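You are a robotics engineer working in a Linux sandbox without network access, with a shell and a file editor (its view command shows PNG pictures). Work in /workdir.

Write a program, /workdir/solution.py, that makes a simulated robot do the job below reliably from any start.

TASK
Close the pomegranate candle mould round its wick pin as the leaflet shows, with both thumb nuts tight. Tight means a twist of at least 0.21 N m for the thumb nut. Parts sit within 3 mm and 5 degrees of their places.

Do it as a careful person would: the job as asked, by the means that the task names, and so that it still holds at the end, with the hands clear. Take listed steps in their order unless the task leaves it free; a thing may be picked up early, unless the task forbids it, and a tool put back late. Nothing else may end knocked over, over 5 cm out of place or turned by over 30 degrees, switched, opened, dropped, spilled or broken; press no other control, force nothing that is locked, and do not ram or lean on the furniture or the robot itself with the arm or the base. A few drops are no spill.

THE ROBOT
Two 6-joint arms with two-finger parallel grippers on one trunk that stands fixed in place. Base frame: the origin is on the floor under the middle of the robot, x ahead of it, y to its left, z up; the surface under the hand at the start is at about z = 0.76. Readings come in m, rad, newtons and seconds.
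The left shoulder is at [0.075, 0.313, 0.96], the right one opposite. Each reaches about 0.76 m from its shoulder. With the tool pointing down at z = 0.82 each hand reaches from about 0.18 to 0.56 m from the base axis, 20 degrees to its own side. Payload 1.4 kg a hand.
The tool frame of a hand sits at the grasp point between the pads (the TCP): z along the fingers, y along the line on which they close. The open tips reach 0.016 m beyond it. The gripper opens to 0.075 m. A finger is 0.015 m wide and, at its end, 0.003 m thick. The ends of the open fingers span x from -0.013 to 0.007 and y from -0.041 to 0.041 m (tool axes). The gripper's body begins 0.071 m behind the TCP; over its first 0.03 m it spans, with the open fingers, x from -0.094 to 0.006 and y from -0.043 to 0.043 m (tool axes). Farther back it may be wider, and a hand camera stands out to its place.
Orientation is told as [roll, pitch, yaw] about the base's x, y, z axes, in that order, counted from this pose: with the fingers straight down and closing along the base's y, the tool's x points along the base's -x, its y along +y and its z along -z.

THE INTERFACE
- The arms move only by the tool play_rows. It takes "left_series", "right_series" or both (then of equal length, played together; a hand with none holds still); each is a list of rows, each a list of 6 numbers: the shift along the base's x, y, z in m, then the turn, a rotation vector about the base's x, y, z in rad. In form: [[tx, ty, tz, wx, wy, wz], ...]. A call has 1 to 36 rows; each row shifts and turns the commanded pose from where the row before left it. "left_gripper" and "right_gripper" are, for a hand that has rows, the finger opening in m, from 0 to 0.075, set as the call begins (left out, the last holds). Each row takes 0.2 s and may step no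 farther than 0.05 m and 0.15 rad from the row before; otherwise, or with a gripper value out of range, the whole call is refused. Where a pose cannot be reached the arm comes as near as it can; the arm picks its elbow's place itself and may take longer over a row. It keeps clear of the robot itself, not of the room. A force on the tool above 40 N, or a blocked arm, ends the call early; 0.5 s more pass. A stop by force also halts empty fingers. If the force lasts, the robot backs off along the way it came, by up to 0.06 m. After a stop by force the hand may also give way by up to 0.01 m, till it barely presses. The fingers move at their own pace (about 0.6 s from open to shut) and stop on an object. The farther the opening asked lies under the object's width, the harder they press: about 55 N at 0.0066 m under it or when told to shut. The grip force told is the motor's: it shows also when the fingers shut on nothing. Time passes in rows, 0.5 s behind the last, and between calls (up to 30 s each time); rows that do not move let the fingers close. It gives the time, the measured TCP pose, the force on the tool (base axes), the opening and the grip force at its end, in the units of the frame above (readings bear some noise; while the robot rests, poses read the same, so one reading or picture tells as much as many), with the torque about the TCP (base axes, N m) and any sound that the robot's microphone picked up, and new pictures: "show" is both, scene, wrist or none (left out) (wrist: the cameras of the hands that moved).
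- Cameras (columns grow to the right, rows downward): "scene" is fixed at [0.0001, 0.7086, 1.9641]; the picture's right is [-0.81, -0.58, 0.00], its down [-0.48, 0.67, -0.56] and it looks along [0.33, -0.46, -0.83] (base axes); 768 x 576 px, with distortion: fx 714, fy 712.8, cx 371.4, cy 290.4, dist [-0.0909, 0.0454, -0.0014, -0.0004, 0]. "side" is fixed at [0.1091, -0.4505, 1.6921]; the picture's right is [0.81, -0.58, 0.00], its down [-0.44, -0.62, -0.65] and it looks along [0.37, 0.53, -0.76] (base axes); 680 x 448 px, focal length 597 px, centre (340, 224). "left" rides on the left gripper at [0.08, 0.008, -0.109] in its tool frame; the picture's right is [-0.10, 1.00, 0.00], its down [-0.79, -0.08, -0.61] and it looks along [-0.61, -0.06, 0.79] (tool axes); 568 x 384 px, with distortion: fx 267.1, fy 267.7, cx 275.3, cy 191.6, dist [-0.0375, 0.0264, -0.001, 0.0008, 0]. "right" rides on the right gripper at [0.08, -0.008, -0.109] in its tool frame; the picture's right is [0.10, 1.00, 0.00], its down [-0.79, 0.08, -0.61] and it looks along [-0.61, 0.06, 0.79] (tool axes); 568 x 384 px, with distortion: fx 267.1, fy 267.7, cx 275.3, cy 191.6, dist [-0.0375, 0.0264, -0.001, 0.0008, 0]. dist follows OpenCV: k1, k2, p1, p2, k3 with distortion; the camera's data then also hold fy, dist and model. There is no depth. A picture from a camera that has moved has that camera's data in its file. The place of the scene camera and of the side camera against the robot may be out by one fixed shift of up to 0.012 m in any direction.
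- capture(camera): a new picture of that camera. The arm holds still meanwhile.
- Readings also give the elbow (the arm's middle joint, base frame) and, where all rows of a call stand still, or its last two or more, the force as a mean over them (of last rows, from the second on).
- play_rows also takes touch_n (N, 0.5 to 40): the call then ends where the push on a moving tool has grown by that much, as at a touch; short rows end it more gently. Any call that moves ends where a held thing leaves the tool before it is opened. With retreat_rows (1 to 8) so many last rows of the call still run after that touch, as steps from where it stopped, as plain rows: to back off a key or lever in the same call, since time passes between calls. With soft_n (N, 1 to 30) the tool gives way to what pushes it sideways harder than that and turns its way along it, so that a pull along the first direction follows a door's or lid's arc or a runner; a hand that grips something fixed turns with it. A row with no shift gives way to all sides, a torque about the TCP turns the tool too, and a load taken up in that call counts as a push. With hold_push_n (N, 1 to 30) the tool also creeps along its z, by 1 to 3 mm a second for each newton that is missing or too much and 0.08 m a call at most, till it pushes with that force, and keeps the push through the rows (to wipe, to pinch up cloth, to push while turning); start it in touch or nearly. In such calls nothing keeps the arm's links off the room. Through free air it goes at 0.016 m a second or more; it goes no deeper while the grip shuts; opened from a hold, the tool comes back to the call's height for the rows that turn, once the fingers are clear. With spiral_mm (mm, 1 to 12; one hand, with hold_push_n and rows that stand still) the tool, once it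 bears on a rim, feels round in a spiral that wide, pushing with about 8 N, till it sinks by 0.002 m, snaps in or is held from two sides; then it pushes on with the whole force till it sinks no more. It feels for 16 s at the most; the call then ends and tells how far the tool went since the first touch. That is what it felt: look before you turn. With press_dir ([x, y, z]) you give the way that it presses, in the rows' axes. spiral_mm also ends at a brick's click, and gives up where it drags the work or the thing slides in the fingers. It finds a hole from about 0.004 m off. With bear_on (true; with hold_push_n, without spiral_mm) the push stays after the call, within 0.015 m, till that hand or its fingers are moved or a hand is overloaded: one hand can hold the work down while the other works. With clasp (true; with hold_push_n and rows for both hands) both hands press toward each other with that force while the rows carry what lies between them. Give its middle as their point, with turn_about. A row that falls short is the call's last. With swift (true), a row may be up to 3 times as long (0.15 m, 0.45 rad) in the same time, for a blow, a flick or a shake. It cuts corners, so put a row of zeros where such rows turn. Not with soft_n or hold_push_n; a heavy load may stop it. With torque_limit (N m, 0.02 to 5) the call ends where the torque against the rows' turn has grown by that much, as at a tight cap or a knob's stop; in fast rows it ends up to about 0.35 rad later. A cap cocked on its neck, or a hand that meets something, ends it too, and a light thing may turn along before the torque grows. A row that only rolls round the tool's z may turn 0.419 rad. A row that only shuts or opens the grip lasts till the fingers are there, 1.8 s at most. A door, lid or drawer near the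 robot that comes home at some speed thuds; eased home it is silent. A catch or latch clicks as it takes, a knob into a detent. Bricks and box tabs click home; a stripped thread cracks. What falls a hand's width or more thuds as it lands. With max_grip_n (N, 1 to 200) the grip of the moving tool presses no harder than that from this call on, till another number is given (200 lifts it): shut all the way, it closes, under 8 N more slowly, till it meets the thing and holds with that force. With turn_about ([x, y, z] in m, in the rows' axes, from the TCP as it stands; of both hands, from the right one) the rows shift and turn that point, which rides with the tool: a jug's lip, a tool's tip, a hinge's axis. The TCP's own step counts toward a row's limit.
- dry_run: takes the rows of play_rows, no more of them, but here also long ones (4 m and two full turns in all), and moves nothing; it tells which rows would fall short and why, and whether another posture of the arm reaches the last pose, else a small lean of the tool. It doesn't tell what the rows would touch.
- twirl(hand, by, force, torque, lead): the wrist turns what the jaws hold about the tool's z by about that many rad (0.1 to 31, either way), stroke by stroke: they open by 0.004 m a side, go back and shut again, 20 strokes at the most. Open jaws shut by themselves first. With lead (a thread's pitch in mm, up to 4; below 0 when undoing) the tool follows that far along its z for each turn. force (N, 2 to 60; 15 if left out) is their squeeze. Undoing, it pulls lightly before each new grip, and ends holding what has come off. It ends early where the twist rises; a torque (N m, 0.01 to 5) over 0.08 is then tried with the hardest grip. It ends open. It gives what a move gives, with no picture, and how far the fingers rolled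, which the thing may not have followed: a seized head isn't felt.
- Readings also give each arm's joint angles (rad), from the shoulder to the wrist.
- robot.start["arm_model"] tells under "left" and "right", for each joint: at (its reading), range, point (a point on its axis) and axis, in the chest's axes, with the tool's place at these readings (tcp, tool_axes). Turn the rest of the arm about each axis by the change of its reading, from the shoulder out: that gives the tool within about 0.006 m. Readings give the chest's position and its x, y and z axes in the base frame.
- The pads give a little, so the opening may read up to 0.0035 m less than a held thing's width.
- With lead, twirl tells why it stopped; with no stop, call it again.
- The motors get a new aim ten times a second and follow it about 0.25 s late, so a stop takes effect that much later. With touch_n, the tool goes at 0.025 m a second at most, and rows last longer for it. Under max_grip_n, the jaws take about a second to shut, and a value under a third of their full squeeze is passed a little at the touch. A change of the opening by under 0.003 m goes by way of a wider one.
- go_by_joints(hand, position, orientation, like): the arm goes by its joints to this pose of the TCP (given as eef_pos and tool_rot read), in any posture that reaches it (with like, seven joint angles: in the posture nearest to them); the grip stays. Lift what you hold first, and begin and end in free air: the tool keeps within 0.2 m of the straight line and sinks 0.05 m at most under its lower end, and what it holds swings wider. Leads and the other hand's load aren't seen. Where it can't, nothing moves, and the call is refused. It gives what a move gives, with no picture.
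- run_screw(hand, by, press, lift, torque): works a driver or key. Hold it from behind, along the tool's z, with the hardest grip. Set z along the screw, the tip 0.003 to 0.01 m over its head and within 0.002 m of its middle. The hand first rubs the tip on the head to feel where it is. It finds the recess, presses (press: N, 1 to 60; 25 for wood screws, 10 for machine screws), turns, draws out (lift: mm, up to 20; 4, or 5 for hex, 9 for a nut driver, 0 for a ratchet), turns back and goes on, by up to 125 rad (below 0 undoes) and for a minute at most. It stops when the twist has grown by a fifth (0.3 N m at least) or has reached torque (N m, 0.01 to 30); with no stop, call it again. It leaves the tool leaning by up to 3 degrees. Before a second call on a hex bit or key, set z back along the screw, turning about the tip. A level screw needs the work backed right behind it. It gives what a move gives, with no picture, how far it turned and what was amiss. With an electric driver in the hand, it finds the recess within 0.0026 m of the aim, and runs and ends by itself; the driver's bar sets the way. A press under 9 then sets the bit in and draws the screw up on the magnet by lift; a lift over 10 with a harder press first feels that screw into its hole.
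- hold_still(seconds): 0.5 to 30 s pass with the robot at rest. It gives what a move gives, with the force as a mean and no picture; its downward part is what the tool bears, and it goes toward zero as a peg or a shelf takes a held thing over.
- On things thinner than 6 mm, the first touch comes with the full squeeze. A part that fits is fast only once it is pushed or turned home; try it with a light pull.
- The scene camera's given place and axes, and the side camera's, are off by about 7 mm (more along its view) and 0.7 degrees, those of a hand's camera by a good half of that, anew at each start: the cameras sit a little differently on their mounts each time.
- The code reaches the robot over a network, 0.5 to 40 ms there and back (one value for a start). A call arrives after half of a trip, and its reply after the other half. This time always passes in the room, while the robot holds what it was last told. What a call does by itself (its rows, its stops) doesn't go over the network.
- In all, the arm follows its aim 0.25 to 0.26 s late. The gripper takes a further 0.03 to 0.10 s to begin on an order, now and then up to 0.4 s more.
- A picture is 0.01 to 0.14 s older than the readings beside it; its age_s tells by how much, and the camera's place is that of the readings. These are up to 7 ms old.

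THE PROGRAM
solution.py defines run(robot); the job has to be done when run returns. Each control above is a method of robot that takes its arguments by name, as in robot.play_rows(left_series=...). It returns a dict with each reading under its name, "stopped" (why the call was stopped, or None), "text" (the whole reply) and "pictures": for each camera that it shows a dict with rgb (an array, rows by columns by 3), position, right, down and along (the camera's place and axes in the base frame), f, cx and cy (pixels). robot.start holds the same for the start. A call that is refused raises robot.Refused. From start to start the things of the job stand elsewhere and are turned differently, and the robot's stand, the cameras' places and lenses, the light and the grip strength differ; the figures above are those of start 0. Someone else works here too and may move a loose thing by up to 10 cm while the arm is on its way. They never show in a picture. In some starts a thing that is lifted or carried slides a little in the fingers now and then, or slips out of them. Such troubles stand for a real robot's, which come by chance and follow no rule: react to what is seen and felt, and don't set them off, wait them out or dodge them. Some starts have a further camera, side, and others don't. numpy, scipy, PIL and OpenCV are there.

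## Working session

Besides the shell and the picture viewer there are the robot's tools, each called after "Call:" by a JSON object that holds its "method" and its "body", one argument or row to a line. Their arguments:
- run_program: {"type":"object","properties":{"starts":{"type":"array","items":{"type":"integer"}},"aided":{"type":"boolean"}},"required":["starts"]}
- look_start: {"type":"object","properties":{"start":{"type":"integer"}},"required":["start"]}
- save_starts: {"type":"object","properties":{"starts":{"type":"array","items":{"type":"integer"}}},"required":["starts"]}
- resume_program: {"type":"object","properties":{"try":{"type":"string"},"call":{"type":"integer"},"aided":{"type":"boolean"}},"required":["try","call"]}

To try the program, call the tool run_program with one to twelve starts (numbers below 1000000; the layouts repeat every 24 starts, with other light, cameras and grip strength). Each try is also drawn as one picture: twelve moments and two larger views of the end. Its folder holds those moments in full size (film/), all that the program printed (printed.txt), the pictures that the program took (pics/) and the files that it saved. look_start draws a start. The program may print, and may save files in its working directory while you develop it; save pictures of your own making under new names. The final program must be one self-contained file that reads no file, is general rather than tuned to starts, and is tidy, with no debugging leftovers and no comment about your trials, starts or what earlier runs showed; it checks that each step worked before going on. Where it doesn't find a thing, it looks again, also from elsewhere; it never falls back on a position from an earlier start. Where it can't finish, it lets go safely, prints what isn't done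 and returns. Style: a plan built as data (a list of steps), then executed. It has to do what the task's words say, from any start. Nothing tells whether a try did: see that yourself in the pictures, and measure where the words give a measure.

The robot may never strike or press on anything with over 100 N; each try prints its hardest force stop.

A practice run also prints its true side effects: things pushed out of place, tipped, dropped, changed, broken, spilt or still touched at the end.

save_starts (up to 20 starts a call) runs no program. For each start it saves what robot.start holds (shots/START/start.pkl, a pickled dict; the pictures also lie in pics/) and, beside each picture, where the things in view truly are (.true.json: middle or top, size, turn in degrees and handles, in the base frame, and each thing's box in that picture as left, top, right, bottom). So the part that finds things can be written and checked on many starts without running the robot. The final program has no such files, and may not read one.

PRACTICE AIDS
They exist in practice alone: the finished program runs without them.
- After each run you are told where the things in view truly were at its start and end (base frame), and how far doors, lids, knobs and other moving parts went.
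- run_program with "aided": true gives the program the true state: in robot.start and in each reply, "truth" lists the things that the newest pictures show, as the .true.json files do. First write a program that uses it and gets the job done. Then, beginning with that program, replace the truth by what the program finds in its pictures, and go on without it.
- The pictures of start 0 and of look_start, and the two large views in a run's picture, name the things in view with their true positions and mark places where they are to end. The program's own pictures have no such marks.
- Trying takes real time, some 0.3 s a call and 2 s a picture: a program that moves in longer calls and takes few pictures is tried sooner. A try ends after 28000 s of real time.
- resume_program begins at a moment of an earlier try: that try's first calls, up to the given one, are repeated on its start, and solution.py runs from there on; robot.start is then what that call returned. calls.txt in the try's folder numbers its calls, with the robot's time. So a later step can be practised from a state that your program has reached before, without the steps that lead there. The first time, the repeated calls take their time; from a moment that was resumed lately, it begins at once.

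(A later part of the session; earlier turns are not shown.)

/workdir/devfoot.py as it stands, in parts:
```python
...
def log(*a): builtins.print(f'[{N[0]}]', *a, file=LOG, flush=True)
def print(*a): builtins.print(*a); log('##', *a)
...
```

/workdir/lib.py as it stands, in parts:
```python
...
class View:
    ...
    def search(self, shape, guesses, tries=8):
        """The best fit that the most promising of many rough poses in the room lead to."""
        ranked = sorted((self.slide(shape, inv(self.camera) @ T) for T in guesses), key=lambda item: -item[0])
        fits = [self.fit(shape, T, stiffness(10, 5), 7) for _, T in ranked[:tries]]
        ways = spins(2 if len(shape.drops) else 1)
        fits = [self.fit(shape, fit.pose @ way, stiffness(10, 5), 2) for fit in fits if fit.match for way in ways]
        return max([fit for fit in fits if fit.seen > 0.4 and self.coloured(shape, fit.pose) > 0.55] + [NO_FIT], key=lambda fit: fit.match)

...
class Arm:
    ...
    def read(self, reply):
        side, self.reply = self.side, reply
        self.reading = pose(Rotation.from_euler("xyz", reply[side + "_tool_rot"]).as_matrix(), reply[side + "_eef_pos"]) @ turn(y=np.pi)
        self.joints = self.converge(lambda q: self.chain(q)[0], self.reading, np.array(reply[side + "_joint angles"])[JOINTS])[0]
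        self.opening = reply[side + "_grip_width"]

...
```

Call:
{"method": "run_program", "body": {
  "starts": [96,97,98,100,102,103,105,106,107,109,112,119],
  "aided": true
}}

```text
start 96: the program ran to its end; ended at 1171 s after 592 calls; force stops 0; side effects: none; picture: runs/031_start96/film.png
truly, at the start (base frame, m): mould clamp plate middle [0.455, 0.072, 0.803], turned -72.0 degrees; lower mould half middle [0.559, 0.291, 0.786], turned 146.0 degrees; wick pin middle [0.55, 0.372, 0.816], turned -90.0 degrees; upper mould half middle [0.475, -0.09, 0.784], turned 172.0 degrees; thumb nut middle [0.561, -0.245, 0.778], turned -61.0 degrees; thumb nut middle [0.635, -0.217, 0.778], turned -33.0 degrees; sponge middle [0.225, -0.53, 0.776]; candle snuffer middle [0.257, -0.67, 0.775], turned 174.0 degrees; trivet middle [0.45, -0.61, 0.769], turned -85.0 degrees; craft stick middle [0.47, 0.585, 0.761], turned -92.0 degrees; craft stick middle [0.483, 0.574, 0.761], turned -92.0 degrees; craft stick middle [0.497, 0.591, 0.761], turned -90.0 degrees; lower mould board middle [0.489, 0.37, 0.775], turned -90.0 degrees; craft stick middle [0.512, 0.569, 0.761], turned -88.0 degrees; steel wax pitcher middle [0.613, -0.426, 0.808], turned 60.0 degrees; craft stick middle [0.537, 0.597, 0.761], turned -81.0 degrees
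truly, at the end (base frame, m): mould clamp plate middle [0.455, 0.073, 0.803], turned -72.0 degrees; lower mould half middle [0.454, 0.073, 0.791], turned 108.0 degrees; wick pin middle [0.452, 0.072, 0.818], turned -132.0 degrees; upper mould half middle [0.454, 0.073, 0.823], turned -72.0 degrees; thumb nut middle [0.469, 0.029, 0.847], turned -174.0 degrees; thumb nut middle [0.441, 0.116, 0.847], turned -121.0 degrees; sponge middle [0.225, -0.53, 0.776]; lower mould board middle [0.489, 0.37, 0.775], turned -90.0 degrees; trivet middle [0.45, -0.61, 0.769], turned -85.0 degrees; candle snuffer middle [0.257, -0.67, 0.775], turned 174.0 degrees; craft stick middle [0.47, 0.585, 0.761], turned -92.0 degrees; craft stick middle [0.483, 0.574, 0.761], turned -92.0 degrees; craft stick middle [0.512, 0.569, 0.761], turned -88.0 degrees; craft stick middle [0.497, 0.591, 0.761], turned -90.0 degrees; steel wax pitcher middle [0.613, -0.426, 0.808], turned 60.0 degrees; craft stick middle [0.537, 0.597, 0.761], turned -81.0 degrees
truly, parts that move: left hot plate heat dial turns from 210 (shut) to 0 (open) degrees: 210 at the start, 210 to 210 on the way, 210 at the end
The mould is closed and both thumb nuts are tight.
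20:31:10 calls 592 pics 89 real 1688s (moves 1517, pics 83)

start 97: the program ran to its end; ended at 1158 s after 606 calls; force stops 0; side effects: none; picture: runs/031_start97/film.png
truly, at the start (base frame, m): mould clamp plate middle [0.447, 0.057, 0.803], turned 179.0 degrees; lower mould half middle [0.437, 0.326, 0.786], turned 20.0 degrees; wick pin middle [0.543, 0.264, 0.816], turned -98.0 degrees; upper mould half middle [0.435, -0.146, 0.784], turned 59.0 degrees; thumb nut middle [0.649, -0.332, 0.769], turned -65.0 degrees; thumb nut middle [0.617, -0.204, 0.778], turned 155.0 degrees; sponge middle [0.225, -0.63, 0.776]; craft stick middle [0.47, 0.485, 0.761], turned -92.0 degrees; craft stick middle [0.483, 0.474, 0.761], turned -92.0 degrees; craft stick middle [0.497, 0.491, 0.761], turned -90.0 degrees; craft stick middle [0.512, 0.469, 0.761], turned -88.0 degrees; craft stick middle [0.537, 0.497, 0.761], turned -81.0 degrees; candle snuffer middle [0.257, -0.77, 0.775], turned 174.0 degrees; trivet middle [0.45, -0.71, 0.769], turned -85.0 degrees; lower mould board middle [0.483, 0.272, 0.775], turned -98.0 degrees; kitchen scale tare button middle [0.164, 0.775, 0.779], slid to -0.0 (shut 0.0, open 0.002)
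truly, at the end (base frame, m): mould clamp plate middle [0.447, 0.057, 0.803], turned 179.0 degrees; lower mould half middle [0.447, 0.058, 0.791], turned -1.0 degrees; wick pin middle [0.448, 0.056, 0.818], turned -120.0 degrees; upper mould half middle [0.447, 0.057, 0.823], turned 179.0 degrees; thumb nut middle [0.493, 0.057, 0.847], turned -153.0 degrees; thumb nut middle [0.401, 0.058, 0.847], turned 57.0 degrees; sponge middle [0.225, -0.63, 0.776]; craft stick middle [0.47, 0.485, 0.761], turned -92.0 degrees; craft stick middle [0.483, 0.474, 0.761], turned -92.0 degrees; craft stick middle [0.497, 0.491, 0.761], turned -90.0 degrees; craft stick middle [0.512, 0.469, 0.761], turned -88.0 degrees; lower mould board middle [0.483, 0.272, 0.775], turned -98.0 degrees; craft stick middle [0.537, 0.497, 0.761], turned -81.0 degrees; upper mould board middle [0.51, -0.24, 0.764], turned -90.0 degrees; craft stick middle [0.582, 0.465, 0.761], turned -66.0 degrees; trivet middle [0.45, -0.71, 0.769], turned -85.0 degrees
truly, parts that move: kitchen scale tare button slides from 0 (shut) to 2 (open) mm: -0 at the start, -0 to -0 on the way, -0 at the end; left hot plate heat dial turns from 210 (shut) to 0 (open) degrees: 210 at the start, 210 to 210 on the way, 210 at the end
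   put aside upper mould half
The mould is closed and both thumb nuts are tight.
20:30:36 calls 606 pics 89 real 1710s (moves 1540, pics 85)

start 98: the program ran to its end; ended at 1765 s after 941 calls; force stops 0; side effects: none; picture: runs/031_start98/film.png
truly, at the start (base frame, m): mould clamp plate middle [0.474, 0.041, 0.803], turned -82.0 degrees; lower mould half middle [0.381, 0.225, 0.786], turned 105.0 degrees; wick pin middle [0.533, 0.277, 0.816], turned -92.0 degrees; upper mould half middle [0.422, -0.22, 0.784], turned -155.0 degrees; thumb nut middle [0.644, -0.329, 0.778], turned -91.0 degrees; thumb nut middle [0.546, -0.103, 0.769], turned -114.0 degrees; craft stick middle [0.47, 0.485, 0.761], turned -92.0 degrees; craft stick middle [0.483, 0.474, 0.761], turned -92.0 degrees; craft stick middle [0.497, 0.491, 0.761], turned -90.0 degrees; craft stick middle [0.512, 0.469, 0.761], turned -88.0 degrees; upper mould board middle [0.534, -0.267, 0.764], turned -91.0 degrees; craft stick middle [0.537, 0.497, 0.761], turned -81.0 degrees; lower mould board middle [0.472, 0.278, 0.775], turned -92.0 degrees; craft stick middle [0.582, 0.465, 0.761], turned -66.0 degrees; kitchen scale middle [0.25, 0.83, 0.769], turned -90.0 degrees
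truly, at the end (base frame, m): mould clamp plate middle [0.472, 0.042, 0.803], turned -81.0 degrees; lower mould half middle [0.472, 0.042, 0.791], turned 99.0 degrees; wick pin middle [0.47, 0.043, 0.818], turned -126.0 degrees; upper mould half middle [0.472, 0.042, 0.823], turned -81.0 degrees; thumb nut middle [0.465, 0.087, 0.847], turned 49.0 degrees; thumb nut middle [0.479, -0.003, 0.847], turned 113.0 degrees; craft stick middle [0.47, 0.485, 0.761], turned -92.0 degrees; sponge middle [0.225, -0.63, 0.776]; craft stick middle [0.483, 0.474, 0.761], turned -92.0 degrees; craft stick middle [0.497, 0.491, 0.761], turned -90.0 degrees; craft stick middle [0.512, 0.469, 0.761], turned -88.0 degrees; lower mould board middle [0.472, 0.278, 0.775], turned -92.0 degrees; craft stick middle [0.537, 0.497, 0.761], turned -81.0 degrees; upper mould board middle [0.534, -0.267, 0.764], turned -91.0 degrees; craft stick middle [0.582, 0.465, 0.761], turned -66.0 degrees; steel wax pitcher middle [0.613, -0.526, 0.808], turned 60.0 degrees
truly, parts that move: left hot plate heat dial turns from 210 (shut) to 0 (open) degrees: 210 at the start, 210 to 210 on the way, 210 at the end; kitchen scale tare button slides from 0 (shut) to 2 (open) mm: -0 at the start, -0 to -0 on the way, -0 at the end
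To close the mould with the upper half: the mould isn't where it was.
   put aside thumb nut
To start the second thumb nut: the thumb nut slipped out of the fingers.
   put aside thumb nut
To start the second thumb nut: the mould isn't where it was.
To start the second thumb nut: the mould isn't where it was.
To start the second thumb nut: the thumb nut slipped out of the fingers.
To tighten the second thumb nut: the fingers missed the thumb nut.
The mould is closed and both thumb nuts are tight.
20:39:51 calls 941 pics 143 real 2214s (moves 1984, pics 120)

start 100: the program ran to its end; ended at 1285 s after 675 calls; force stops 0; side effects: none; picture: runs/031_start100/film.png
truly, at the start (base frame, m): mould clamp plate middle [0.451, 0.046, 0.803], turned -101.0 degrees; lower mould half middle [0.633, 0.243, 0.786], turned -86.0 degrees; wick pin middle [0.569, 0.276, 0.815], turned -91.0 degrees; upper mould half middle [0.641, -0.263, 0.784], turned -8.0 degrees; thumb nut middle [0.536, -0.359, 0.769], turned 51.0 degrees; thumb nut middle [0.517, -0.13, 0.778], turned -111.0 degrees; sponge middle [0.225, -0.63, 0.776]; craft stick middle [0.47, 0.485, 0.761], turned -92.0 degrees; craft stick middle [0.483, 0.474, 0.761], turned -92.0 degrees; craft stick middle [0.497, 0.491, 0.761], turned -90.0 degrees; craft stick middle [0.512, 0.469, 0.761], turned -88.0 degrees; craft stick middle [0.537, 0.497, 0.761], turned -81.0 degrees; trivet middle [0.45, -0.71, 0.769], turned -85.0 degrees; candle snuffer middle [0.257, -0.77, 0.775], turned 174.0 degrees; lower mould board middle [0.508, 0.276, 0.775], turned -91.0 degrees; craft stick middle [0.582, 0.465, 0.761], turned -66.0 degrees
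truly, at the end (base frame, m): mould clamp plate middle [0.451, 0.047, 0.803], turned -101.0 degrees; lower mould half middle [0.452, 0.047, 0.791], turned -101.0 degrees; wick pin middle [0.45, 0.047, 0.818], turned -121.0 degrees; upper mould half middle [0.452, 0.046, 0.823], turned -101.0 degrees; thumb nut middle [0.442, 0.002, 0.847], turned -61.0 degrees; thumb nut middle [0.461, 0.092, 0.847], turned 82.0 degrees; sponge middle [0.225, -0.63, 0.776]; craft stick middle [0.47, 0.485, 0.761], turned -92.0 degrees; craft stick middle [0.483, 0.474, 0.761], turned -92.0 degrees; craft stick middle [0.497, 0.491, 0.761], turned -90.0 degrees; craft stick middle [0.512, 0.469, 0.761], turned -88.0 degrees; craft stick middle [0.537, 0.497, 0.761], turned -81.0 degrees; lower mould board middle [0.508, 0.276, 0.775], turned -91.0 degrees; upper mould board middle [0.516, -0.223, 0.764], turned -90.0 degrees; craft stick middle [0.582, 0.465, 0.761], turned -66.0 degrees; steel wax pitcher middle [0.613, -0.526, 0.808], turned 60.0 degrees
truly, parts that move: kitchen scale tare button slides from 0 (shut) to 2 (open) mm: -0 at the start, -0 to -0 on the way, -0 at the end; left hot plate heat dial turns from 210 (shut) to 0 (open) degrees: 210 at the start, 210 to 210 on the way, 210 at the end
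   put aside lower mould half
   put aside upper mould half
To close the mould with the upper half: the upper mould half isn't where it was.
To start the first thumb nut: the thumb nut slipped out of the fingers.
The mould is closed and both thumb nuts are tight.
20:32:21 calls 675 pics 103 real 1762s (moves 1593, pics 89)

start 102: the program ran to its end; ended at 1336 s after 708 calls; force stops 0; side effects: none; picture: runs/031_start102/film.png
truly, at the start (base frame, m): mould clamp plate middle [0.442, 0.024, 0.803], turned -90.0 degrees; lower mould half middle [0.494, 0.176, 0.786], turned 23.0 degrees; wick pin middle [0.528, 0.28, 0.816], turned -83.0 degrees; upper mould half middle [0.47, -0.32, 0.784], turned 14.0 degrees; thumb nut middle [0.635, -0.172, 0.778], turned -7.0 degrees; thumb nut middle [0.694, -0.266, 0.769], turned -121.0 degrees; sponge middle [0.225, -0.63, 0.776]; lower mould board middle [0.468, 0.271, 0.775], turned -82.0 degrees; trivet middle [0.45, -0.71, 0.769], turned -85.0 degrees; candle snuffer middle [0.258, -0.77, 0.775], turned 174.0 degrees; upper mould board middle [0.526, -0.249, 0.764], turned -77.0 degrees; steel wax pitcher middle [0.613, -0.526, 0.808], turned 60.0 degrees
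truly, at the end (base frame, m): mould clamp plate middle [0.443, 0.024, 0.803], turned -90.0 degrees; lower mould half middle [0.443, 0.025, 0.791], turned -90.0 degrees; wick pin middle [0.442, 0.023, 0.818], turned -110.0 degrees; upper mould half middle [0.443, 0.025, 0.823], turned -90.0 degrees; thumb nut middle [0.443, 0.07, 0.847], turned -103.0 degrees; thumb nut middle [0.442, -0.022, 0.847], turned -66.0 degrees; sponge middle [0.225, -0.63, 0.776]; lower mould board middle [0.468, 0.271, 0.775], turned -82.0 degrees; craft stick middle [0.512, 0.469, 0.761], turned -88.0 degrees; craft stick middle [0.537, 0.497, 0.761], turned -81.0 degrees; craft stick middle [0.582, 0.465, 0.761], turned -66.0 degrees; upper mould board middle [0.526, -0.249, 0.764], turned -77.0 degrees; trivet middle [0.45, -0.71, 0.769], turned -85.0 degrees; candle snuffer middle [0.258, -0.77, 0.775], turned 174.0 degrees; steel wax pitcher middle [0.613, -0.526, 0.808], turned 60.0 degrees
truly, parts that move: left hot plate heat dial turns from 210 (shut) to 0 (open) degrees: 210 at the start, 210 to 210 on the way, 210 at the end; kitchen scale tare button slides from 0 (shut) to 2 (open) mm: -0 at the start, -0 to -0 on the way, -0 at the end
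   put aside upper mould half
To close the mould with the upper half: the upper mould half isn't where it was.
   put aside upper mould half
   put aside thumb nut
The mould is closed and both thumb nuts are tight.
20:32:38 calls 708 pics 107 real 1875s (moves 1698, pics 91)

start 103: the program ran to its end; ended at 1176 s after 609 calls; force stops 0; side effects: none; picture: runs/031_start103/film.png
truly, at the start (base frame, m): mould clamp plate middle [0.447, -0.019, 0.803], turned -98.0 degrees; lower mould half middle [0.609, 0.299, 0.786], turned -130.0 degrees; wick pin middle [0.568, 0.216, 0.816], turned -91.0 degrees; upper mould half middle [0.401, -0.182, 0.783], turned 152.0 degrees; thumb nut middle [0.54, -0.362, 0.778], turned 62.0 degrees; thumb nut middle [0.593, -0.1, 0.769], turned 159.0 degrees; craft stick middle [0.47, 0.435, 0.761], turned -92.0 degrees; craft stick middle [0.483, 0.424, 0.761], turned -92.0 degrees; craft stick middle [0.497, 0.441, 0.761], turned -90.0 degrees; craft stick middle [0.512, 0.419, 0.761], turned -88.0 degrees; craft stick middle [0.537, 0.447, 0.761], turned -81.0 degrees; upper mould board middle [0.526, -0.271, 0.764], turned -91.0 degrees; craft stick middle [0.582, 0.415, 0.761], turned -66.0 degrees; lower mould board middle [0.507, 0.216, 0.775], turned -91.0 degrees; kitchen scale middle [0.25, 0.78, 0.769], turned -90.0 degrees; wax pellet tub middle [0.445, 0.79, 0.815], turned -70.0 degrees
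truly, at the end (base frame, m): mould clamp plate middle [0.448, -0.019, 0.803], turned -97.0 degrees; lower mould half middle [0.448, -0.019, 0.791], turned 82.0 degrees; wick pin middle [0.449, -0.02, 0.818], turned -125.0 degrees; upper mould half middle [0.448, -0.019, 0.823], turned -97.0 degrees; thumb nut middle [0.442, -0.065, 0.847], turned 138.0 degrees; thumb nut middle [0.454, 0.026, 0.847], turned 43.0 degrees; craft stick middle [0.47, 0.435, 0.761], turned -92.0 degrees; craft stick middle [0.483, 0.424, 0.761], turned -92.0 degrees; craft stick middle [0.497, 0.441, 0.761], turned -90.0 degrees; craft stick middle [0.512, 0.419, 0.761], turned -88.0 degrees; sponge middle [0.225, -0.68, 0.776]; craft stick middle [0.537, 0.447, 0.761], turned -81.0 degrees; upper mould board middle [0.526, -0.271, 0.764], turned -91.0 degrees; craft stick middle [0.582, 0.415, 0.761], turned -66.0 degrees; lower mould board middle [0.507, 0.217, 0.775], turned -90.0 degrees; steel wax pitcher middle [0.613, -0.576, 0.808], turned 60.0 degrees
truly, parts that move: kitchen scale tare button slides from 0 (shut) to 2 (open) mm: -0 at the start, -0 to -0 on the way, -0 at the end; left hot plate heat dial turns from 210 (shut) to 0 (open) degrees: 210 at the start, 210 to 210 on the way, 210 at the end
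The mould is closed and both thumb nuts are tight.
20:30:45 calls 609 pics 93 real 1722s (moves 1547, pics 85)

start 105: the program ran to its end; ended at 1195 s after 631 calls; force stops 0; side effects: none; picture: runs/031_start105/film.png
truly, at the start (base frame, m): mould clamp plate middle [0.456, 0.043, 0.803], turned -83.0 degrees; lower mould half middle [0.372, 0.234, 0.786], turned -113.0 degrees; wick pin middle [0.549, 0.307, 0.816], turned -93.0 degrees; upper mould half middle [0.471, -0.131, 0.784], turned -42.0 degrees; thumb nut middle [0.584, -0.315, 0.769], turned 91.0 degrees; thumb nut middle [0.582, -0.149, 0.778], turned 179.0 degrees; sponge middle [0.225, -0.58, 0.776]; lower mould board middle [0.488, 0.31, 0.775], turned -93.0 degrees; candle snuffer middle [0.257, -0.72, 0.775], turned 174.0 degrees; trivet middle [0.45, -0.66, 0.769], turned -85.0 degrees; steel wax pitcher middle [0.613, -0.476, 0.808], turned 60.0 degrees
truly, at the end (base frame, m): mould clamp plate middle [0.457, 0.043, 0.803], turned -83.0 degrees; lower mould half middle [0.457, 0.043, 0.791], turned 96.0 degrees; wick pin middle [0.455, 0.044, 0.818], turned -127.0 degrees; upper mould half middle [0.458, 0.043, 0.823], turned -83.0 degrees; thumb nut middle [0.451, 0.089, 0.847], turned -26.0 degrees; thumb nut middle [0.462, -0.002, 0.847], turned 9.0 degrees; sponge middle [0.225, -0.58, 0.776]; craft stick middle [0.47, 0.535, 0.761], turned -92.0 degrees; craft stick middle [0.483, 0.524, 0.761], turned -92.0 degrees; lower mould board middle [0.488, 0.31, 0.775], turned -93.0 degrees; craft stick middle [0.497, 0.541, 0.761], turned -90.0 degrees; craft stick middle [0.512, 0.519, 0.761], turned -88.0 degrees; craft stick middle [0.537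, 0.547, 0.761], turned -81.0 degrees; trivet middle [0.45, -0.66, 0.769], turned -85.0 degrees; candle snuffer middle [0.257, -0.72, 0.775], turned 174.0 degrees; craft stick middle [0.582, 0.515, 0.761], turned -66.0 degrees
truly, parts that move: left hot plate heat dial turns from 210 (shut) to 0 (open) degrees: 210 at the start, 210 to 210 on the way, 210 at the end; right hot plate heat dial turns from 210 (shut) to 0 (open) degrees: 210 at the start, 210 to 210 on the way, 210 at the end
To start the first thumb nut: the thumb nut isn't where it was.
The mould is closed and both thumb nuts are tight.
20:30:50 calls 631 pics 96 real 1726s (moves 1558, pics 83)

start 106: the program ran to its end; ended at 1135 s after 586 calls; force stops 0; side effects: none; picture: runs/031_start106/film.png
truly, at the start (base frame, m): mould clamp plate middle [0.452, -0.012, 0.803], turned -96.0 degrees; lower mould half middle [0.461, 0.285, 0.786], turned 2.0 degrees; wick pin middle [0.561, 0.206, 0.816], turned -86.0 degrees; upper mould half middle [0.375, -0.268, 0.783], turned -110.0 degrees; thumb nut middle [0.558, -0.348, 0.778], turned -59.0 degrees; thumb nut middle [0.556, -0.078, 0.769], turned 97.0 degrees; craft stick middle [0.47, 0.435, 0.761], turned -92.0 degrees; craft stick middle [0.483, 0.424, 0.761], turned -92.0 degrees; craft stick middle [0.497, 0.441, 0.761], turned -90.0 degrees; upper mould board middle [0.512, -0.268, 0.764], turned -94.0 degrees; craft stick middle [0.512, 0.419, 0.761], turned -88.0 degrees; craft stick middle [0.537, 0.447, 0.761], turned -81.0 degrees; kitchen scale tare button middle [0.164, 0.725, 0.779], slid to -0.0 (shut 0.0, open 0.002); craft stick middle [0.582, 0.415, 0.761], turned -66.0 degrees; kitchen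 scale middle [0.25, 0.78, 0.769], turned -90.0 degrees; lower mould board middle [0.5, 0.201, 0.775], turned -86.0 degrees
truly, at the end (base frame, m): mould clamp plate middle [0.452, -0.012, 0.803], turned -96.0 degrees; lower mould half middle [0.453, -0.013, 0.791], turned -96.0 degrees; wick pin middle [0.453, -0.011, 0.818], turned -105.0 degrees; upper mould half middle [0.452, -0.013, 0.823], turned -96.0 degrees; thumb nut middle [0.457, 0.034, 0.847], turned 168.0 degrees; thumb nut middle [0.447, -0.058, 0.847], turned -26.0 degrees; craft stick middle [0.47, 0.435, 0.761], turned -92.0 degrees; craft stick middle [0.483, 0.424, 0.761], turned -92.0 degrees; craft stick middle [0.497, 0.441, 0.761], turned -90.0 degrees; craft stick middle [0.512, 0.419, 0.761], turned -88.0 degrees; sponge middle [0.225, -0.68, 0.776]; craft stick middle [0.537, 0.447, 0.761], turned -81.0 degrees; upper mould board middle [0.512, -0.268, 0.764], turned -94.0 degrees; craft stick middle [0.582, 0.415, 0.761], turned -66.0 degrees; lower mould board middle [0.5, 0.201, 0.775], turned -86.0 degrees; kitchen scale tare button middle [0.164, 0.725, 0.779], slid to -0.0 (shut 0.0, open 0.002)
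truly, parts that move: kitchen scale tare button slides from 0 (shut) to 2 (open) mm: -0 at the start, -0 to -0 on the way, -0 at the end; left hot plate heat dial turns from 210 (shut) to 0 (open) degrees: 210 at the start, 210 to 210 on the way, 210 at the end
The mould is closed and both thumb nuts are tight.
20:30:19 calls 586 pics 87 real 1692s (moves 1532, pics 79)

start 107: the program ran to its end; ended at 1267 s after 680 calls; force stops 0; side effects: none; picture: runs/031_start107/film.png
truly, at the start (base frame, m): mould clamp plate middle [0.444, -0.097, 0.803], turned -71.0 degrees; lower mould half middle [0.415, 0.224, 0.786], turned -38.0 degrees; wick pin middle [0.573, 0.143, 0.816], turned -99.0 degrees; upper mould half middle [0.388, -0.255, 0.783], turned -12.0 degrees; thumb nut middle [0.526, -0.223, 0.772], turned 58.0 degrees; thumb nut middle [0.505, -0.428, 0.778], turned -55.0 degrees; sponge middle [0.225, -0.73, 0.776]; lower mould board middle [0.513, 0.152, 0.775], turned -99.0 degrees; upper mould board middle [0.51, -0.34, 0.764], turned -90.0 degrees; candle snuffer middle [0.257, -0.87, 0.775], turned 174.0 degrees; trivet middle [0.45, -0.81, 0.769], turned -85.0 degrees
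truly, at the end (base frame, m): mould clamp plate middle [0.444, -0.096, 0.803], turned -71.0 degrees; lower mould half middle [0.444, -0.097, 0.791], turned -71.0 degrees; wick pin middle [0.445, -0.098, 0.818], turned -120.0 degrees; upper mould half middle [0.444, -0.097, 0.823], turned -71.0 degrees; thumb nut middle [0.429, -0.053, 0.847], turned -59.0 degrees; thumb nut middle [0.459, -0.14, 0.847], turned 176.0 degrees; craft stick middle [0.47, 0.385, 0.761], turned -92.0 degrees; craft stick middle [0.483, 0.374, 0.761], turned -92.0 degrees; craft stick middle [0.497, 0.391, 0.761], turned -90.0 degrees; craft stick middle [0.512, 0.369, 0.761], turned -88.0 degrees; craft stick middle [0.537, 0.397, 0.761], turned -81.0 degrees; upper mould board middle [0.51, -0.34, 0.764], turned -90.0 degrees; kitchen scale tare button middle [0.164, 0.675, 0.779], slid to -0.0 (shut 0.0, open 0.002); sponge middle [0.225, -0.73, 0.776]; craft stick middle [0.582, 0.365, 0.761], turned -66.0 degrees; kitchen scale middle [0.25, 0.73, 0.769], turned -90.0 degrees
truly, parts that move: kitchen scale tare button slides from 0 (shut) to 2 (open) mm: -0 at the start, -0 to -0 on the way, -0 at the end; left hot plate heat dial turns from 210 (shut) to 0 (open) degrees: 210 at the start, 210 to 210 on the way, 210 at the end
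   put aside thumb nut
The mould is closed and both thumb nuts are tight.
20:32:00 calls 680 pics 105 real 1836s (moves 1653, pics 92)

start 109: the program ran to its end; ended at 1299 s after 692 calls; force stops 0; side effects: none; picture: runs/031_start109/film.png
truly, at the start (base frame, m): mould clamp plate middle [0.436, 0.099, 0.803], turned -87.0 degrees; lower mould half middle [0.372, 0.348, 0.785], turned 125.0 degrees; wick pin middle [0.571, 0.306, 0.816], turned -91.0 degrees; upper mould half middle [0.421, -0.184, 0.784], turned 90.0 degrees; thumb nut middle [0.604, -0.258, 0.769], turned -42.0 degrees; thumb nut middle [0.638, -0.175, 0.778], turned 65.0 degrees; sponge middle [0.225, -0.53, 0.776]; candle snuffer middle [0.257, -0.67, 0.775], turned 174.0 degrees; trivet middle [0.45, -0.61, 0.769], turned -85.0 degrees; lower mould board middle [0.511, 0.306, 0.775], turned -91.0 degrees; steel wax pitcher middle [0.613, -0.426, 0.808], turned 60.0 degrees; steel wax pitcher middle [0.599, -0.637, 0.808], turned 30.0 degrees; upper mould board middle [0.514, -0.121, 0.764], turned -85.0 degrees
truly, at the end (base frame, m): mould clamp plate middle [0.436, 0.099, 0.803], turned -87.0 degrees; lower mould half middle [0.436, 0.099, 0.791], turned 93.0 degrees; wick pin middle [0.435, 0.099, 0.818], turned -114.0 degrees; upper mould half middle [0.436, 0.099, 0.823], turned -87.0 degrees; thumb nut middle [0.439, 0.053, 0.847], turned -152.0 degrees; thumb nut middle [0.434, 0.145, 0.847], turned -62.0 degrees; sponge middle [0.225, -0.53, 0.776]; trivet middle [0.45, -0.61, 0.769], turned -85.0 degrees; craft stick middle [0.47, 0.585, 0.761], turned -92.0 degrees; craft stick middle [0.483, 0.574, 0.761], turned -92.0 degrees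; candle snuffer middle [0.257, -0.67, 0.775], turned 174.0 degrees; lower mould board middle [0.511, 0.306, 0.775], turned -91.0 degrees; craft stick middle [0.497, 0.591, 0.761], turned -90.0 degrees; craft stick middle [0.512, 0.569, 0.761], turned -88.0 degrees; steel wax pitcher middle [0.613, -0.426, 0.808], turned 60.0 degrees; craft stick middle [0.537, 0.597, 0.761], turned -81.0 degrees
truly, parts that move: left hot plate heat dial turns from 210 (shut) to 0 (open) degrees: 210 at the start, 210 to 210 on the way, 210 at the end; right hot plate heat dial turns from 210 (shut) to 0 (open) degrees: 210 at the start, 210 to 210 on the way, 210 at the end
To put the lower half over the studs: the lower mould half slipped out of the fingers.
   put aside upper mould half
To start the second thumb nut: the thumb nut isn't where it was.
The mould is closed and both thumb nuts are tight.
20:32:22 calls 692 pics 110 real 1858s (moves 1683, pics 91)

start 112: the program ran to its end; ended at 1139 s after 583 calls; force stops 0; side effects: none; picture: runs/031_start112/film.png
truly, at the start (base frame, m): mould clamp plate middle [0.445, 0.031, 0.803], turned -108.0 degrees; lower mould half middle [0.44, 0.33, 0.786], turned 139.0 degrees; wick pin middle [0.558, 0.258, 0.816], turned -90.0 degrees; upper mould half middle [0.385, -0.173, 0.783], turned 158.0 degrees; thumb nut middle [0.615, -0.065, 0.769], turned 23.0 degrees; thumb nut middle [0.557, -0.286, 0.778], turned -76.0 degrees; craft stick middle [0.47, 0.485, 0.761], turned -92.0 degrees; upper mould board middle [0.519, -0.251, 0.764], turned -92.0 degrees; craft stick middle [0.483, 0.474, 0.761], turned -92.0 degrees; craft stick middle [0.497, 0.491, 0.761], turned -90.0 degrees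; craft stick middle [0.512, 0.469, 0.761], turned -88.0 degrees; craft stick middle [0.537, 0.497, 0.761], turned -81.0 degrees; kitchen scale middle [0.25, 0.83, 0.769], turned -90.0 degrees; craft stick middle [0.582, 0.465, 0.761], turned -66.0 degrees; lower mould board middle [0.497, 0.258, 0.775], turned -90.0 degrees; wax pellet tub middle [0.445, 0.84, 0.815], turned -70.0 degrees
truly, at the end (base frame, m): mould clamp plate middle [0.445, 0.031, 0.803], turned -108.0 degrees; lower mould half middle [0.445, 0.031, 0.791], turned -108.0 degrees; wick pin middle [0.445, 0.03, 0.818], turned -126.0 degrees; upper mould half middle [0.445, 0.032, 0.823], turned -108.0 degrees; thumb nut middle [0.459, 0.075, 0.847], turned -80.0 degrees; thumb nut middle [0.431, -0.012, 0.847], turned 180.0 degrees; craft stick middle [0.47, 0.485, 0.761], turned -92.0 degrees; craft stick middle [0.483, 0.474, 0.761], turned -92.0 degrees; sponge middle [0.225, -0.63, 0.776]; craft stick middle [0.497, 0.491, 0.761], turned -90.0 degrees; craft stick middle [0.512, 0.469, 0.761], turned -88.0 degrees; craft stick middle [0.537, 0.497, 0.761], turned -81.0 degrees; lower mould board middle [0.497, 0.258, 0.775], turned -90.0 degrees; upper mould board middle [0.519, -0.251, 0.764], turned -92.0 degrees; craft stick middle [0.582, 0.465, 0.761], turned -66.0 degrees; steel wax pitcher middle [0.613, -0.526, 0.808], turned 60.0 degrees
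truly, parts that move: left hot plate heat dial turns from 210 (shut) to 0 (open) degrees: 210 at the start, 210 to 210 on the way, 210 at the end; kitchen scale tare button slides from 0 (shut) to 2 (open) mm: -0 at the start, -0 to -0 on the way, -0 at the end
The mould is closed and both thumb nuts are tight.
20:30:41 calls 583 pics 87 real 1667s (moves 1505, pics 79)

start 119: the program ran to its end; ended at 1292 s after 672 calls; force stops 0; side effects: none; picture: runs/031_start119/film.png
truly, at the start (base frame, m): mould clamp plate middle [0.432, 0.135, 0.803], turned -97.0 degrees; lower mould half middle [0.4, 0.322, 0.786], turned 68.0 degrees; wick pin middle [0.556, 0.351, 0.816], turned -94.0 degrees; upper mould half middle [0.488, -0.239, 0.784], turned 11.0 degrees; thumb nut middle [0.599, 0.042, 0.769], turned 44.0 degrees; thumb nut middle [0.63, -0.104, 0.778], turned -18.0 degrees; sponge middle [0.225, -0.53, 0.776]; lower mould board middle [0.495, 0.354, 0.775], turned -94.0 degrees; trivet middle [0.45, -0.61, 0.769], turned -85.0 degrees; candle snuffer middle [0.258, -0.67, 0.775], turned 174.0 degrees; steel wax pitcher middle [0.613, -0.426, 0.808], turned 60.0 degrees; upper mould board middle [0.515, -0.142, 0.764], turned -87.0 degrees; steel wax pitcher middle [0.599, -0.637, 0.808], turned 30.0 degrees; craft stick middle [0.482, 0.574, 0.761], turned -91.0 degrees; craft stick middle [0.47, 0.585, 0.761], turned -92.0 degrees; craft stick middle [0.512, 0.569, 0.761], turned -88.0 degrees
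truly, at the end (base frame, m): mould clamp plate middle [0.432, 0.135, 0.803], turned -97.0 degrees; lower mould half middle [0.432, 0.135, 0.791], turned -97.0 degrees; wick pin middle [0.435, 0.135, 0.818], turned -127.0 degrees; upper mould half middle [0.432, 0.136, 0.823], turned -97.0 degrees; thumb nut middle [0.426, 0.09, 0.847], turned -34.0 degrees; thumb nut middle [0.438, 0.181, 0.847], turned 94.0 degrees; sponge middle [0.225, -0.53, 0.776]; lower mould board middle [0.495, 0.354, 0.775], turned -94.0 degrees; candle snuffer middle [0.258, -0.67, 0.775], turned 174.0 degrees; trivet middle [0.45, -0.61, 0.769], turned -85.0 degrees; craft stick middle [0.47, 0.585, 0.761], turned -92.0 degrees; craft stick middle [0.482, 0.574, 0.761], turned -91.0 degrees; craft stick middle [0.512, 0.569, 0.761], turned -88.0 degrees; craft stick middle [0.497, 0.591, 0.761], turned -90.0 degrees; craft stick middle [0.537, 0.597, 0.761], turned -81.0 degrees; steel wax pitcher middle [0.613, -0.426, 0.808], turned 60.0 degrees
truly, parts that move: left hot plate heat dial turns from 210 (shut) to 0 (open) degrees: 210 at the start, 210 to 210 on the way, 210 at the end; right hot plate heat dial turns from 210 (shut) to 0 (open) degrees: 210 at the start, 210 to 210 on the way, 210 at the end
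   put aside upper mould half
   put aside thumb nut
The mould is closed and both thumb nuts are tight.
20:32:24 calls 672 pics 102 real 1860s (moves 1685, pics 85)
```

```bash
cd /workdir; rm -rf src_v5; cp -r src src_v5
for d in runs/031_start*; do echo "$d: $(grep ' stands' $d/log.txt | sed 's/.*stands \([A-Za-z]*\) \(\[[^]]*\]\).*tilt \([^ ]*\) \(\[[^]]*\]\).*/\3\4/' | tr '\n' ' ') | $(python3 - $d <<'E'
import sys,re
L=open(sys.argv[1]+'/log.txt').read().split('\n'); cur=[]; out=[]
for l in L:
    m=re.search(r'felt torque (\S+)',l)
    if m: cur.append(float(m[1]))
    if ' twist ' in l: out.append('%.2f/%d%s'%(max(cur[1:])-cur[0],len(cur)-1,'' if 'True' in l else 'F')); cur=[]
print(' '.join(out))
E
)"; done
```

```text
runs/031_start100: 3.0/3[ 2. -1.] 4.8/5[ 2. -2.] 2.4/2[-2.  0.]  | 0.44/6 0.40/7 0.39/1
runs/031_start102: 1.5/1[-1.  0.] 4.7/5[ 2. -2.] 2.6/3[-1. -2.]  | 0.42/7 0.50/6 0.47/5
runs/031_start103: 3.7/3[ 1. -1.] 2.6/2[-2.  1.] 4.6/5[-4.  0.] 2.6/2[ 1. -1.]  | 0.41/5 0.42/6 0.40/3
runs/031_start105: 3.6/4[ 2. -2.] 4.7/5[-1. -3.] 3.7/4[1. 3.] 2.3/2[-2.  1.]  | 0.40/6 0.42/6 0.43/7
runs/031_start106: 2.4/2[ 1. -1.] 4.8/5[-1. -3.] 2.4/3[0. 2.]  | 0.43/5 0.42/6 0.40/3
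runs/031_start107: 7.6/9[ 4. -4.] 2.9/2[-1.  1.] 5.0/5[-1.  3.] 2.3/3[ 1. -1.]  | 0.49/6 0.40/5 0.45/5
runs/031_start109: 2.7/3[ 1. -1.] 4.1/5[4. 1.] 2.4/1[-1.  0.]  | 0.48/7 0.40/8 0.52/3
runs/031_start112: 1.9/2[-1.  0.] 5.3/5[3. 2.] 1.5/2[ 0. -1.]  | 0.42/7 0.40/4 0.46/2
runs/031_start119: 2.5/2[-2. -1.] 5.2/5[-3.  0.] 3.5/4[3. 0.]  | 0.40/6 0.46/5 0.47/3
runs/031_start96: 2.3/3[2. 0.] 4.6/5[ 2. -2.] 4.2/4[-2.  1.] 3.5/4[-2. -1.]  | 0.49/7 0.39/5 0.39/2
runs/031_start97: 0.6/0[0. 0.] 4.6/5[-1.  3.] 2.0/2[ 1. -2.]  | 0.41/5 0.41/6 0.44/2
runs/031_start98: 4.9/5[-2.  2.] 1.5/1[ 1. -1.] 4.5/5[0. 3.] 2.9/3[-2.  1.]  | 0.42/7 0.42/9 0.43/8
```

```bash
cd /workdir; for s in 98 100 102 105 109; do echo "=== $s"; grep -B7 "## To.*where it was\|## To.*missed" runs/031_start$s/log.txt | cut -c1-135 | grep -v " look "; done | head -120
```

```text
=== 98
[216]     held m0.72 [-0.6  0.1  0.2 -0.1  0.   0.1] w57.9 err[ 2.7 -1.1  0.2] tilt 0.3/1
[216]     MISS clamp pla m0.00 s0.00 
[216]     MISS lower mou m0.00 s0.00 
[219]     held m0.71 [-0.5 -0.   3.1 -0.2 -4.1 -0. ] w58.0 err[ 5.  -1.7  0.8] tilt 3.6/3
[219]     MISS clamp pla m0.00 s0.00 
[219]     MISS lower mou m0.00 s0.00 
[219] ## To close the mould with the upper half: the mould isn't where it was.
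--
[377]     held m0.61 [ 1.8 -0.2  0.7  0.1  1.5 -0.1] w25.8 err[ 0.9 -4.  -0.9] tilt 3.5/1
[377]     MISS clamp pla m0.00 s0.00 
[377]     MISS upper mou m0.00 s0.00 
[380]     held m0.62 [ 1.9 -0.2  0.6  0.1  1.1 -0.1] w25.8 err[ 3.5 -3.5  0.9] tilt 3.0/1
[380]     MISS clamp pla m0.00 s0.00 
[380]     MISS upper mou m0.00 s0.00 
[380] ## To start the second thumb nut: the mould isn't where it was.
--
[388]     held m0.58 [ 2.1  0.   0.2  0.   0.9 -0. ] w25.8 err[ 1.1 -5.2 -1.1] tilt 1.0/1
[388]     MISS clamp pla m0.00 s0.00 
[388]     MISS upper mou m0.00 s0.00 
[391]     held m0.61 [ 1.9 -0.2  0.6  0.1  1.1 -0.1] w25.8 err[ 2.9 -3.3  0.8] tilt 1.2/1
[391]     MISS clamp pla m0.00 s0.00 
[391]     MISS upper mou m0.00 s0.00 
[391] ## To start the second thumb nut: the mould isn't where it was.
--
[685]     clamp pla m0.88 s0.39 [ 0.5 -0.2  0.4  0.3 -0.5 -0.1] sur0.8 err[ 2.9  0.6 -1.7] tilt 0.0/0
[685]     upper mou m0.74 s0.88 [ 0.2  0.2  0.4  0.3 -0.2 -0.2] sur1.2 err[ 2.7  0.1 -1. ] tilt 0.3/0
[685]     MISS thumb nut m0.12 s1.00 sur4.5
[686]   line z873.7 T lag[-0.2 -0.1 -0.6 -0.1 -0.   0.4] F[ 4.  -1.9 -0.3] Tz0.02 w37.4 e61
[688]   line z868.7 T lag[ 0.9 -0.9  2.3 -0.2 -0.5 -0. ] F[-0.4  0.1  1.1] Tz0.00 w37.4 e63
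[689]   grip w0.0
[689] ## To tighten the second thumb nut: the fingers missed the thumb nut.
=== 100
[217]     rec pink [275.5 -69.4] low0:0.63 upp0:0.84 1.0s
[220]     rec pink [271.7 -66.2] low0:0.62 upp0:0.84 0.9s
[220]     upper mou m0.84 s1.00 [-0.   0.  -0.  -0.7 -0.3 -0. ] sur0.2 err[ 4.2 -3.2 -0.1] tilt 0.7/0
[220]  grasp upper mould half left lean0 [ 0.  0. 27.] (0, 0.07500000000000001) 0.5s
[224]     MISS upper mou m0.04 s1.00 sur1.5
[224] ## To close the mould with the upper half: the upper mould half isn't where it was.
=== 102
[198]     upper mou m0.85 s1.00 [-0.  -0.   0.   0.7  0.   0. ] sur0.2 err[ 7.5 12.1  1. ] tilt 0.7/0
[198]  grasp upper mould half right lean25 [ 0.  0. 27.] (0, 0.07500000000000001) 0.6s
[202]     upper mou m0.82 s0.88 [-0.2 -0.3 -0.3 -0.5  0.6  0. ] sur0.6 err[ 7.5 12.1  0.8] tilt 0.6/0
[203]   line z827.3 T lag[-0.2 -0.7 -0.4 -0.3  0.3  0.2] F[-0.8 -0.9  0.8] Tz-0.01 w74.8 e122
[205]     MISS upper mou m0.11 s0.95 sur3.8
[205] ## To close the mould with the upper half: the upper mould half isn't where it was.
=== 105
[207]     clamp pla m0.77 s0.70 [ 1.2 -0.2 -1.5 -0.1 -0.2 -0. ] sur1.8 err[ 1.3  5.4 -0.5] tilt 0.0/0
[207]     upper mou m0.75 s0.93 [-0.6 -0.3  1.1 -1.1  0.6 -0.1] sur2.0 err[0.2 5.2 0.6] tilt 0.6/0
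[207]  confirm upper mould half True (array([ 0.3,  0.1, 48.6]), 'tilt0.6')
[207] == STEP start the first thumb nut 444s
[207]  grasp thumb nut right lean20 [-3.1 -1.1 21.9] (0, 0.045) 1.5s
[211]     MISS thumb nut m0.02 s1.00 sur0.3
[211] ## To start the first thumb nut: the thumb nut isn't where it was.
=== 109
[332]     thumb nut m0.70 s1.00 [-0.9  1.2 -0.8  0.3 -0.5 -0.2] sur0.8 err[ -7.7 -18.8  -5. ] tilt 0.8/0
[333]   line z825.4 T lag[ 0.4  0.5  0.6 -0.4 -0.3  0.1] F[-1.4 -0.2  0.2] Tz-0.01 w44.8 e66
[335]     thumb nut m0.75 s1.00 [-0.4  1.2  0.1  0.  -0.9 -1.6] sur2.8 err[ -8.  -18.1  -4.8] tilt 0.5/0
[336]   line z805.2 T lag[-0.3 -0.3  0.2  0.1  0.   0.1] F[ 0.3 -0.2  0.5] Tz0.00 w44.8 e69
[338]     MISS thumb nut m0.03 s1.00 sur1.2
[338] ## To start the second thumb nut: the thumb nut isn't where it was.
```

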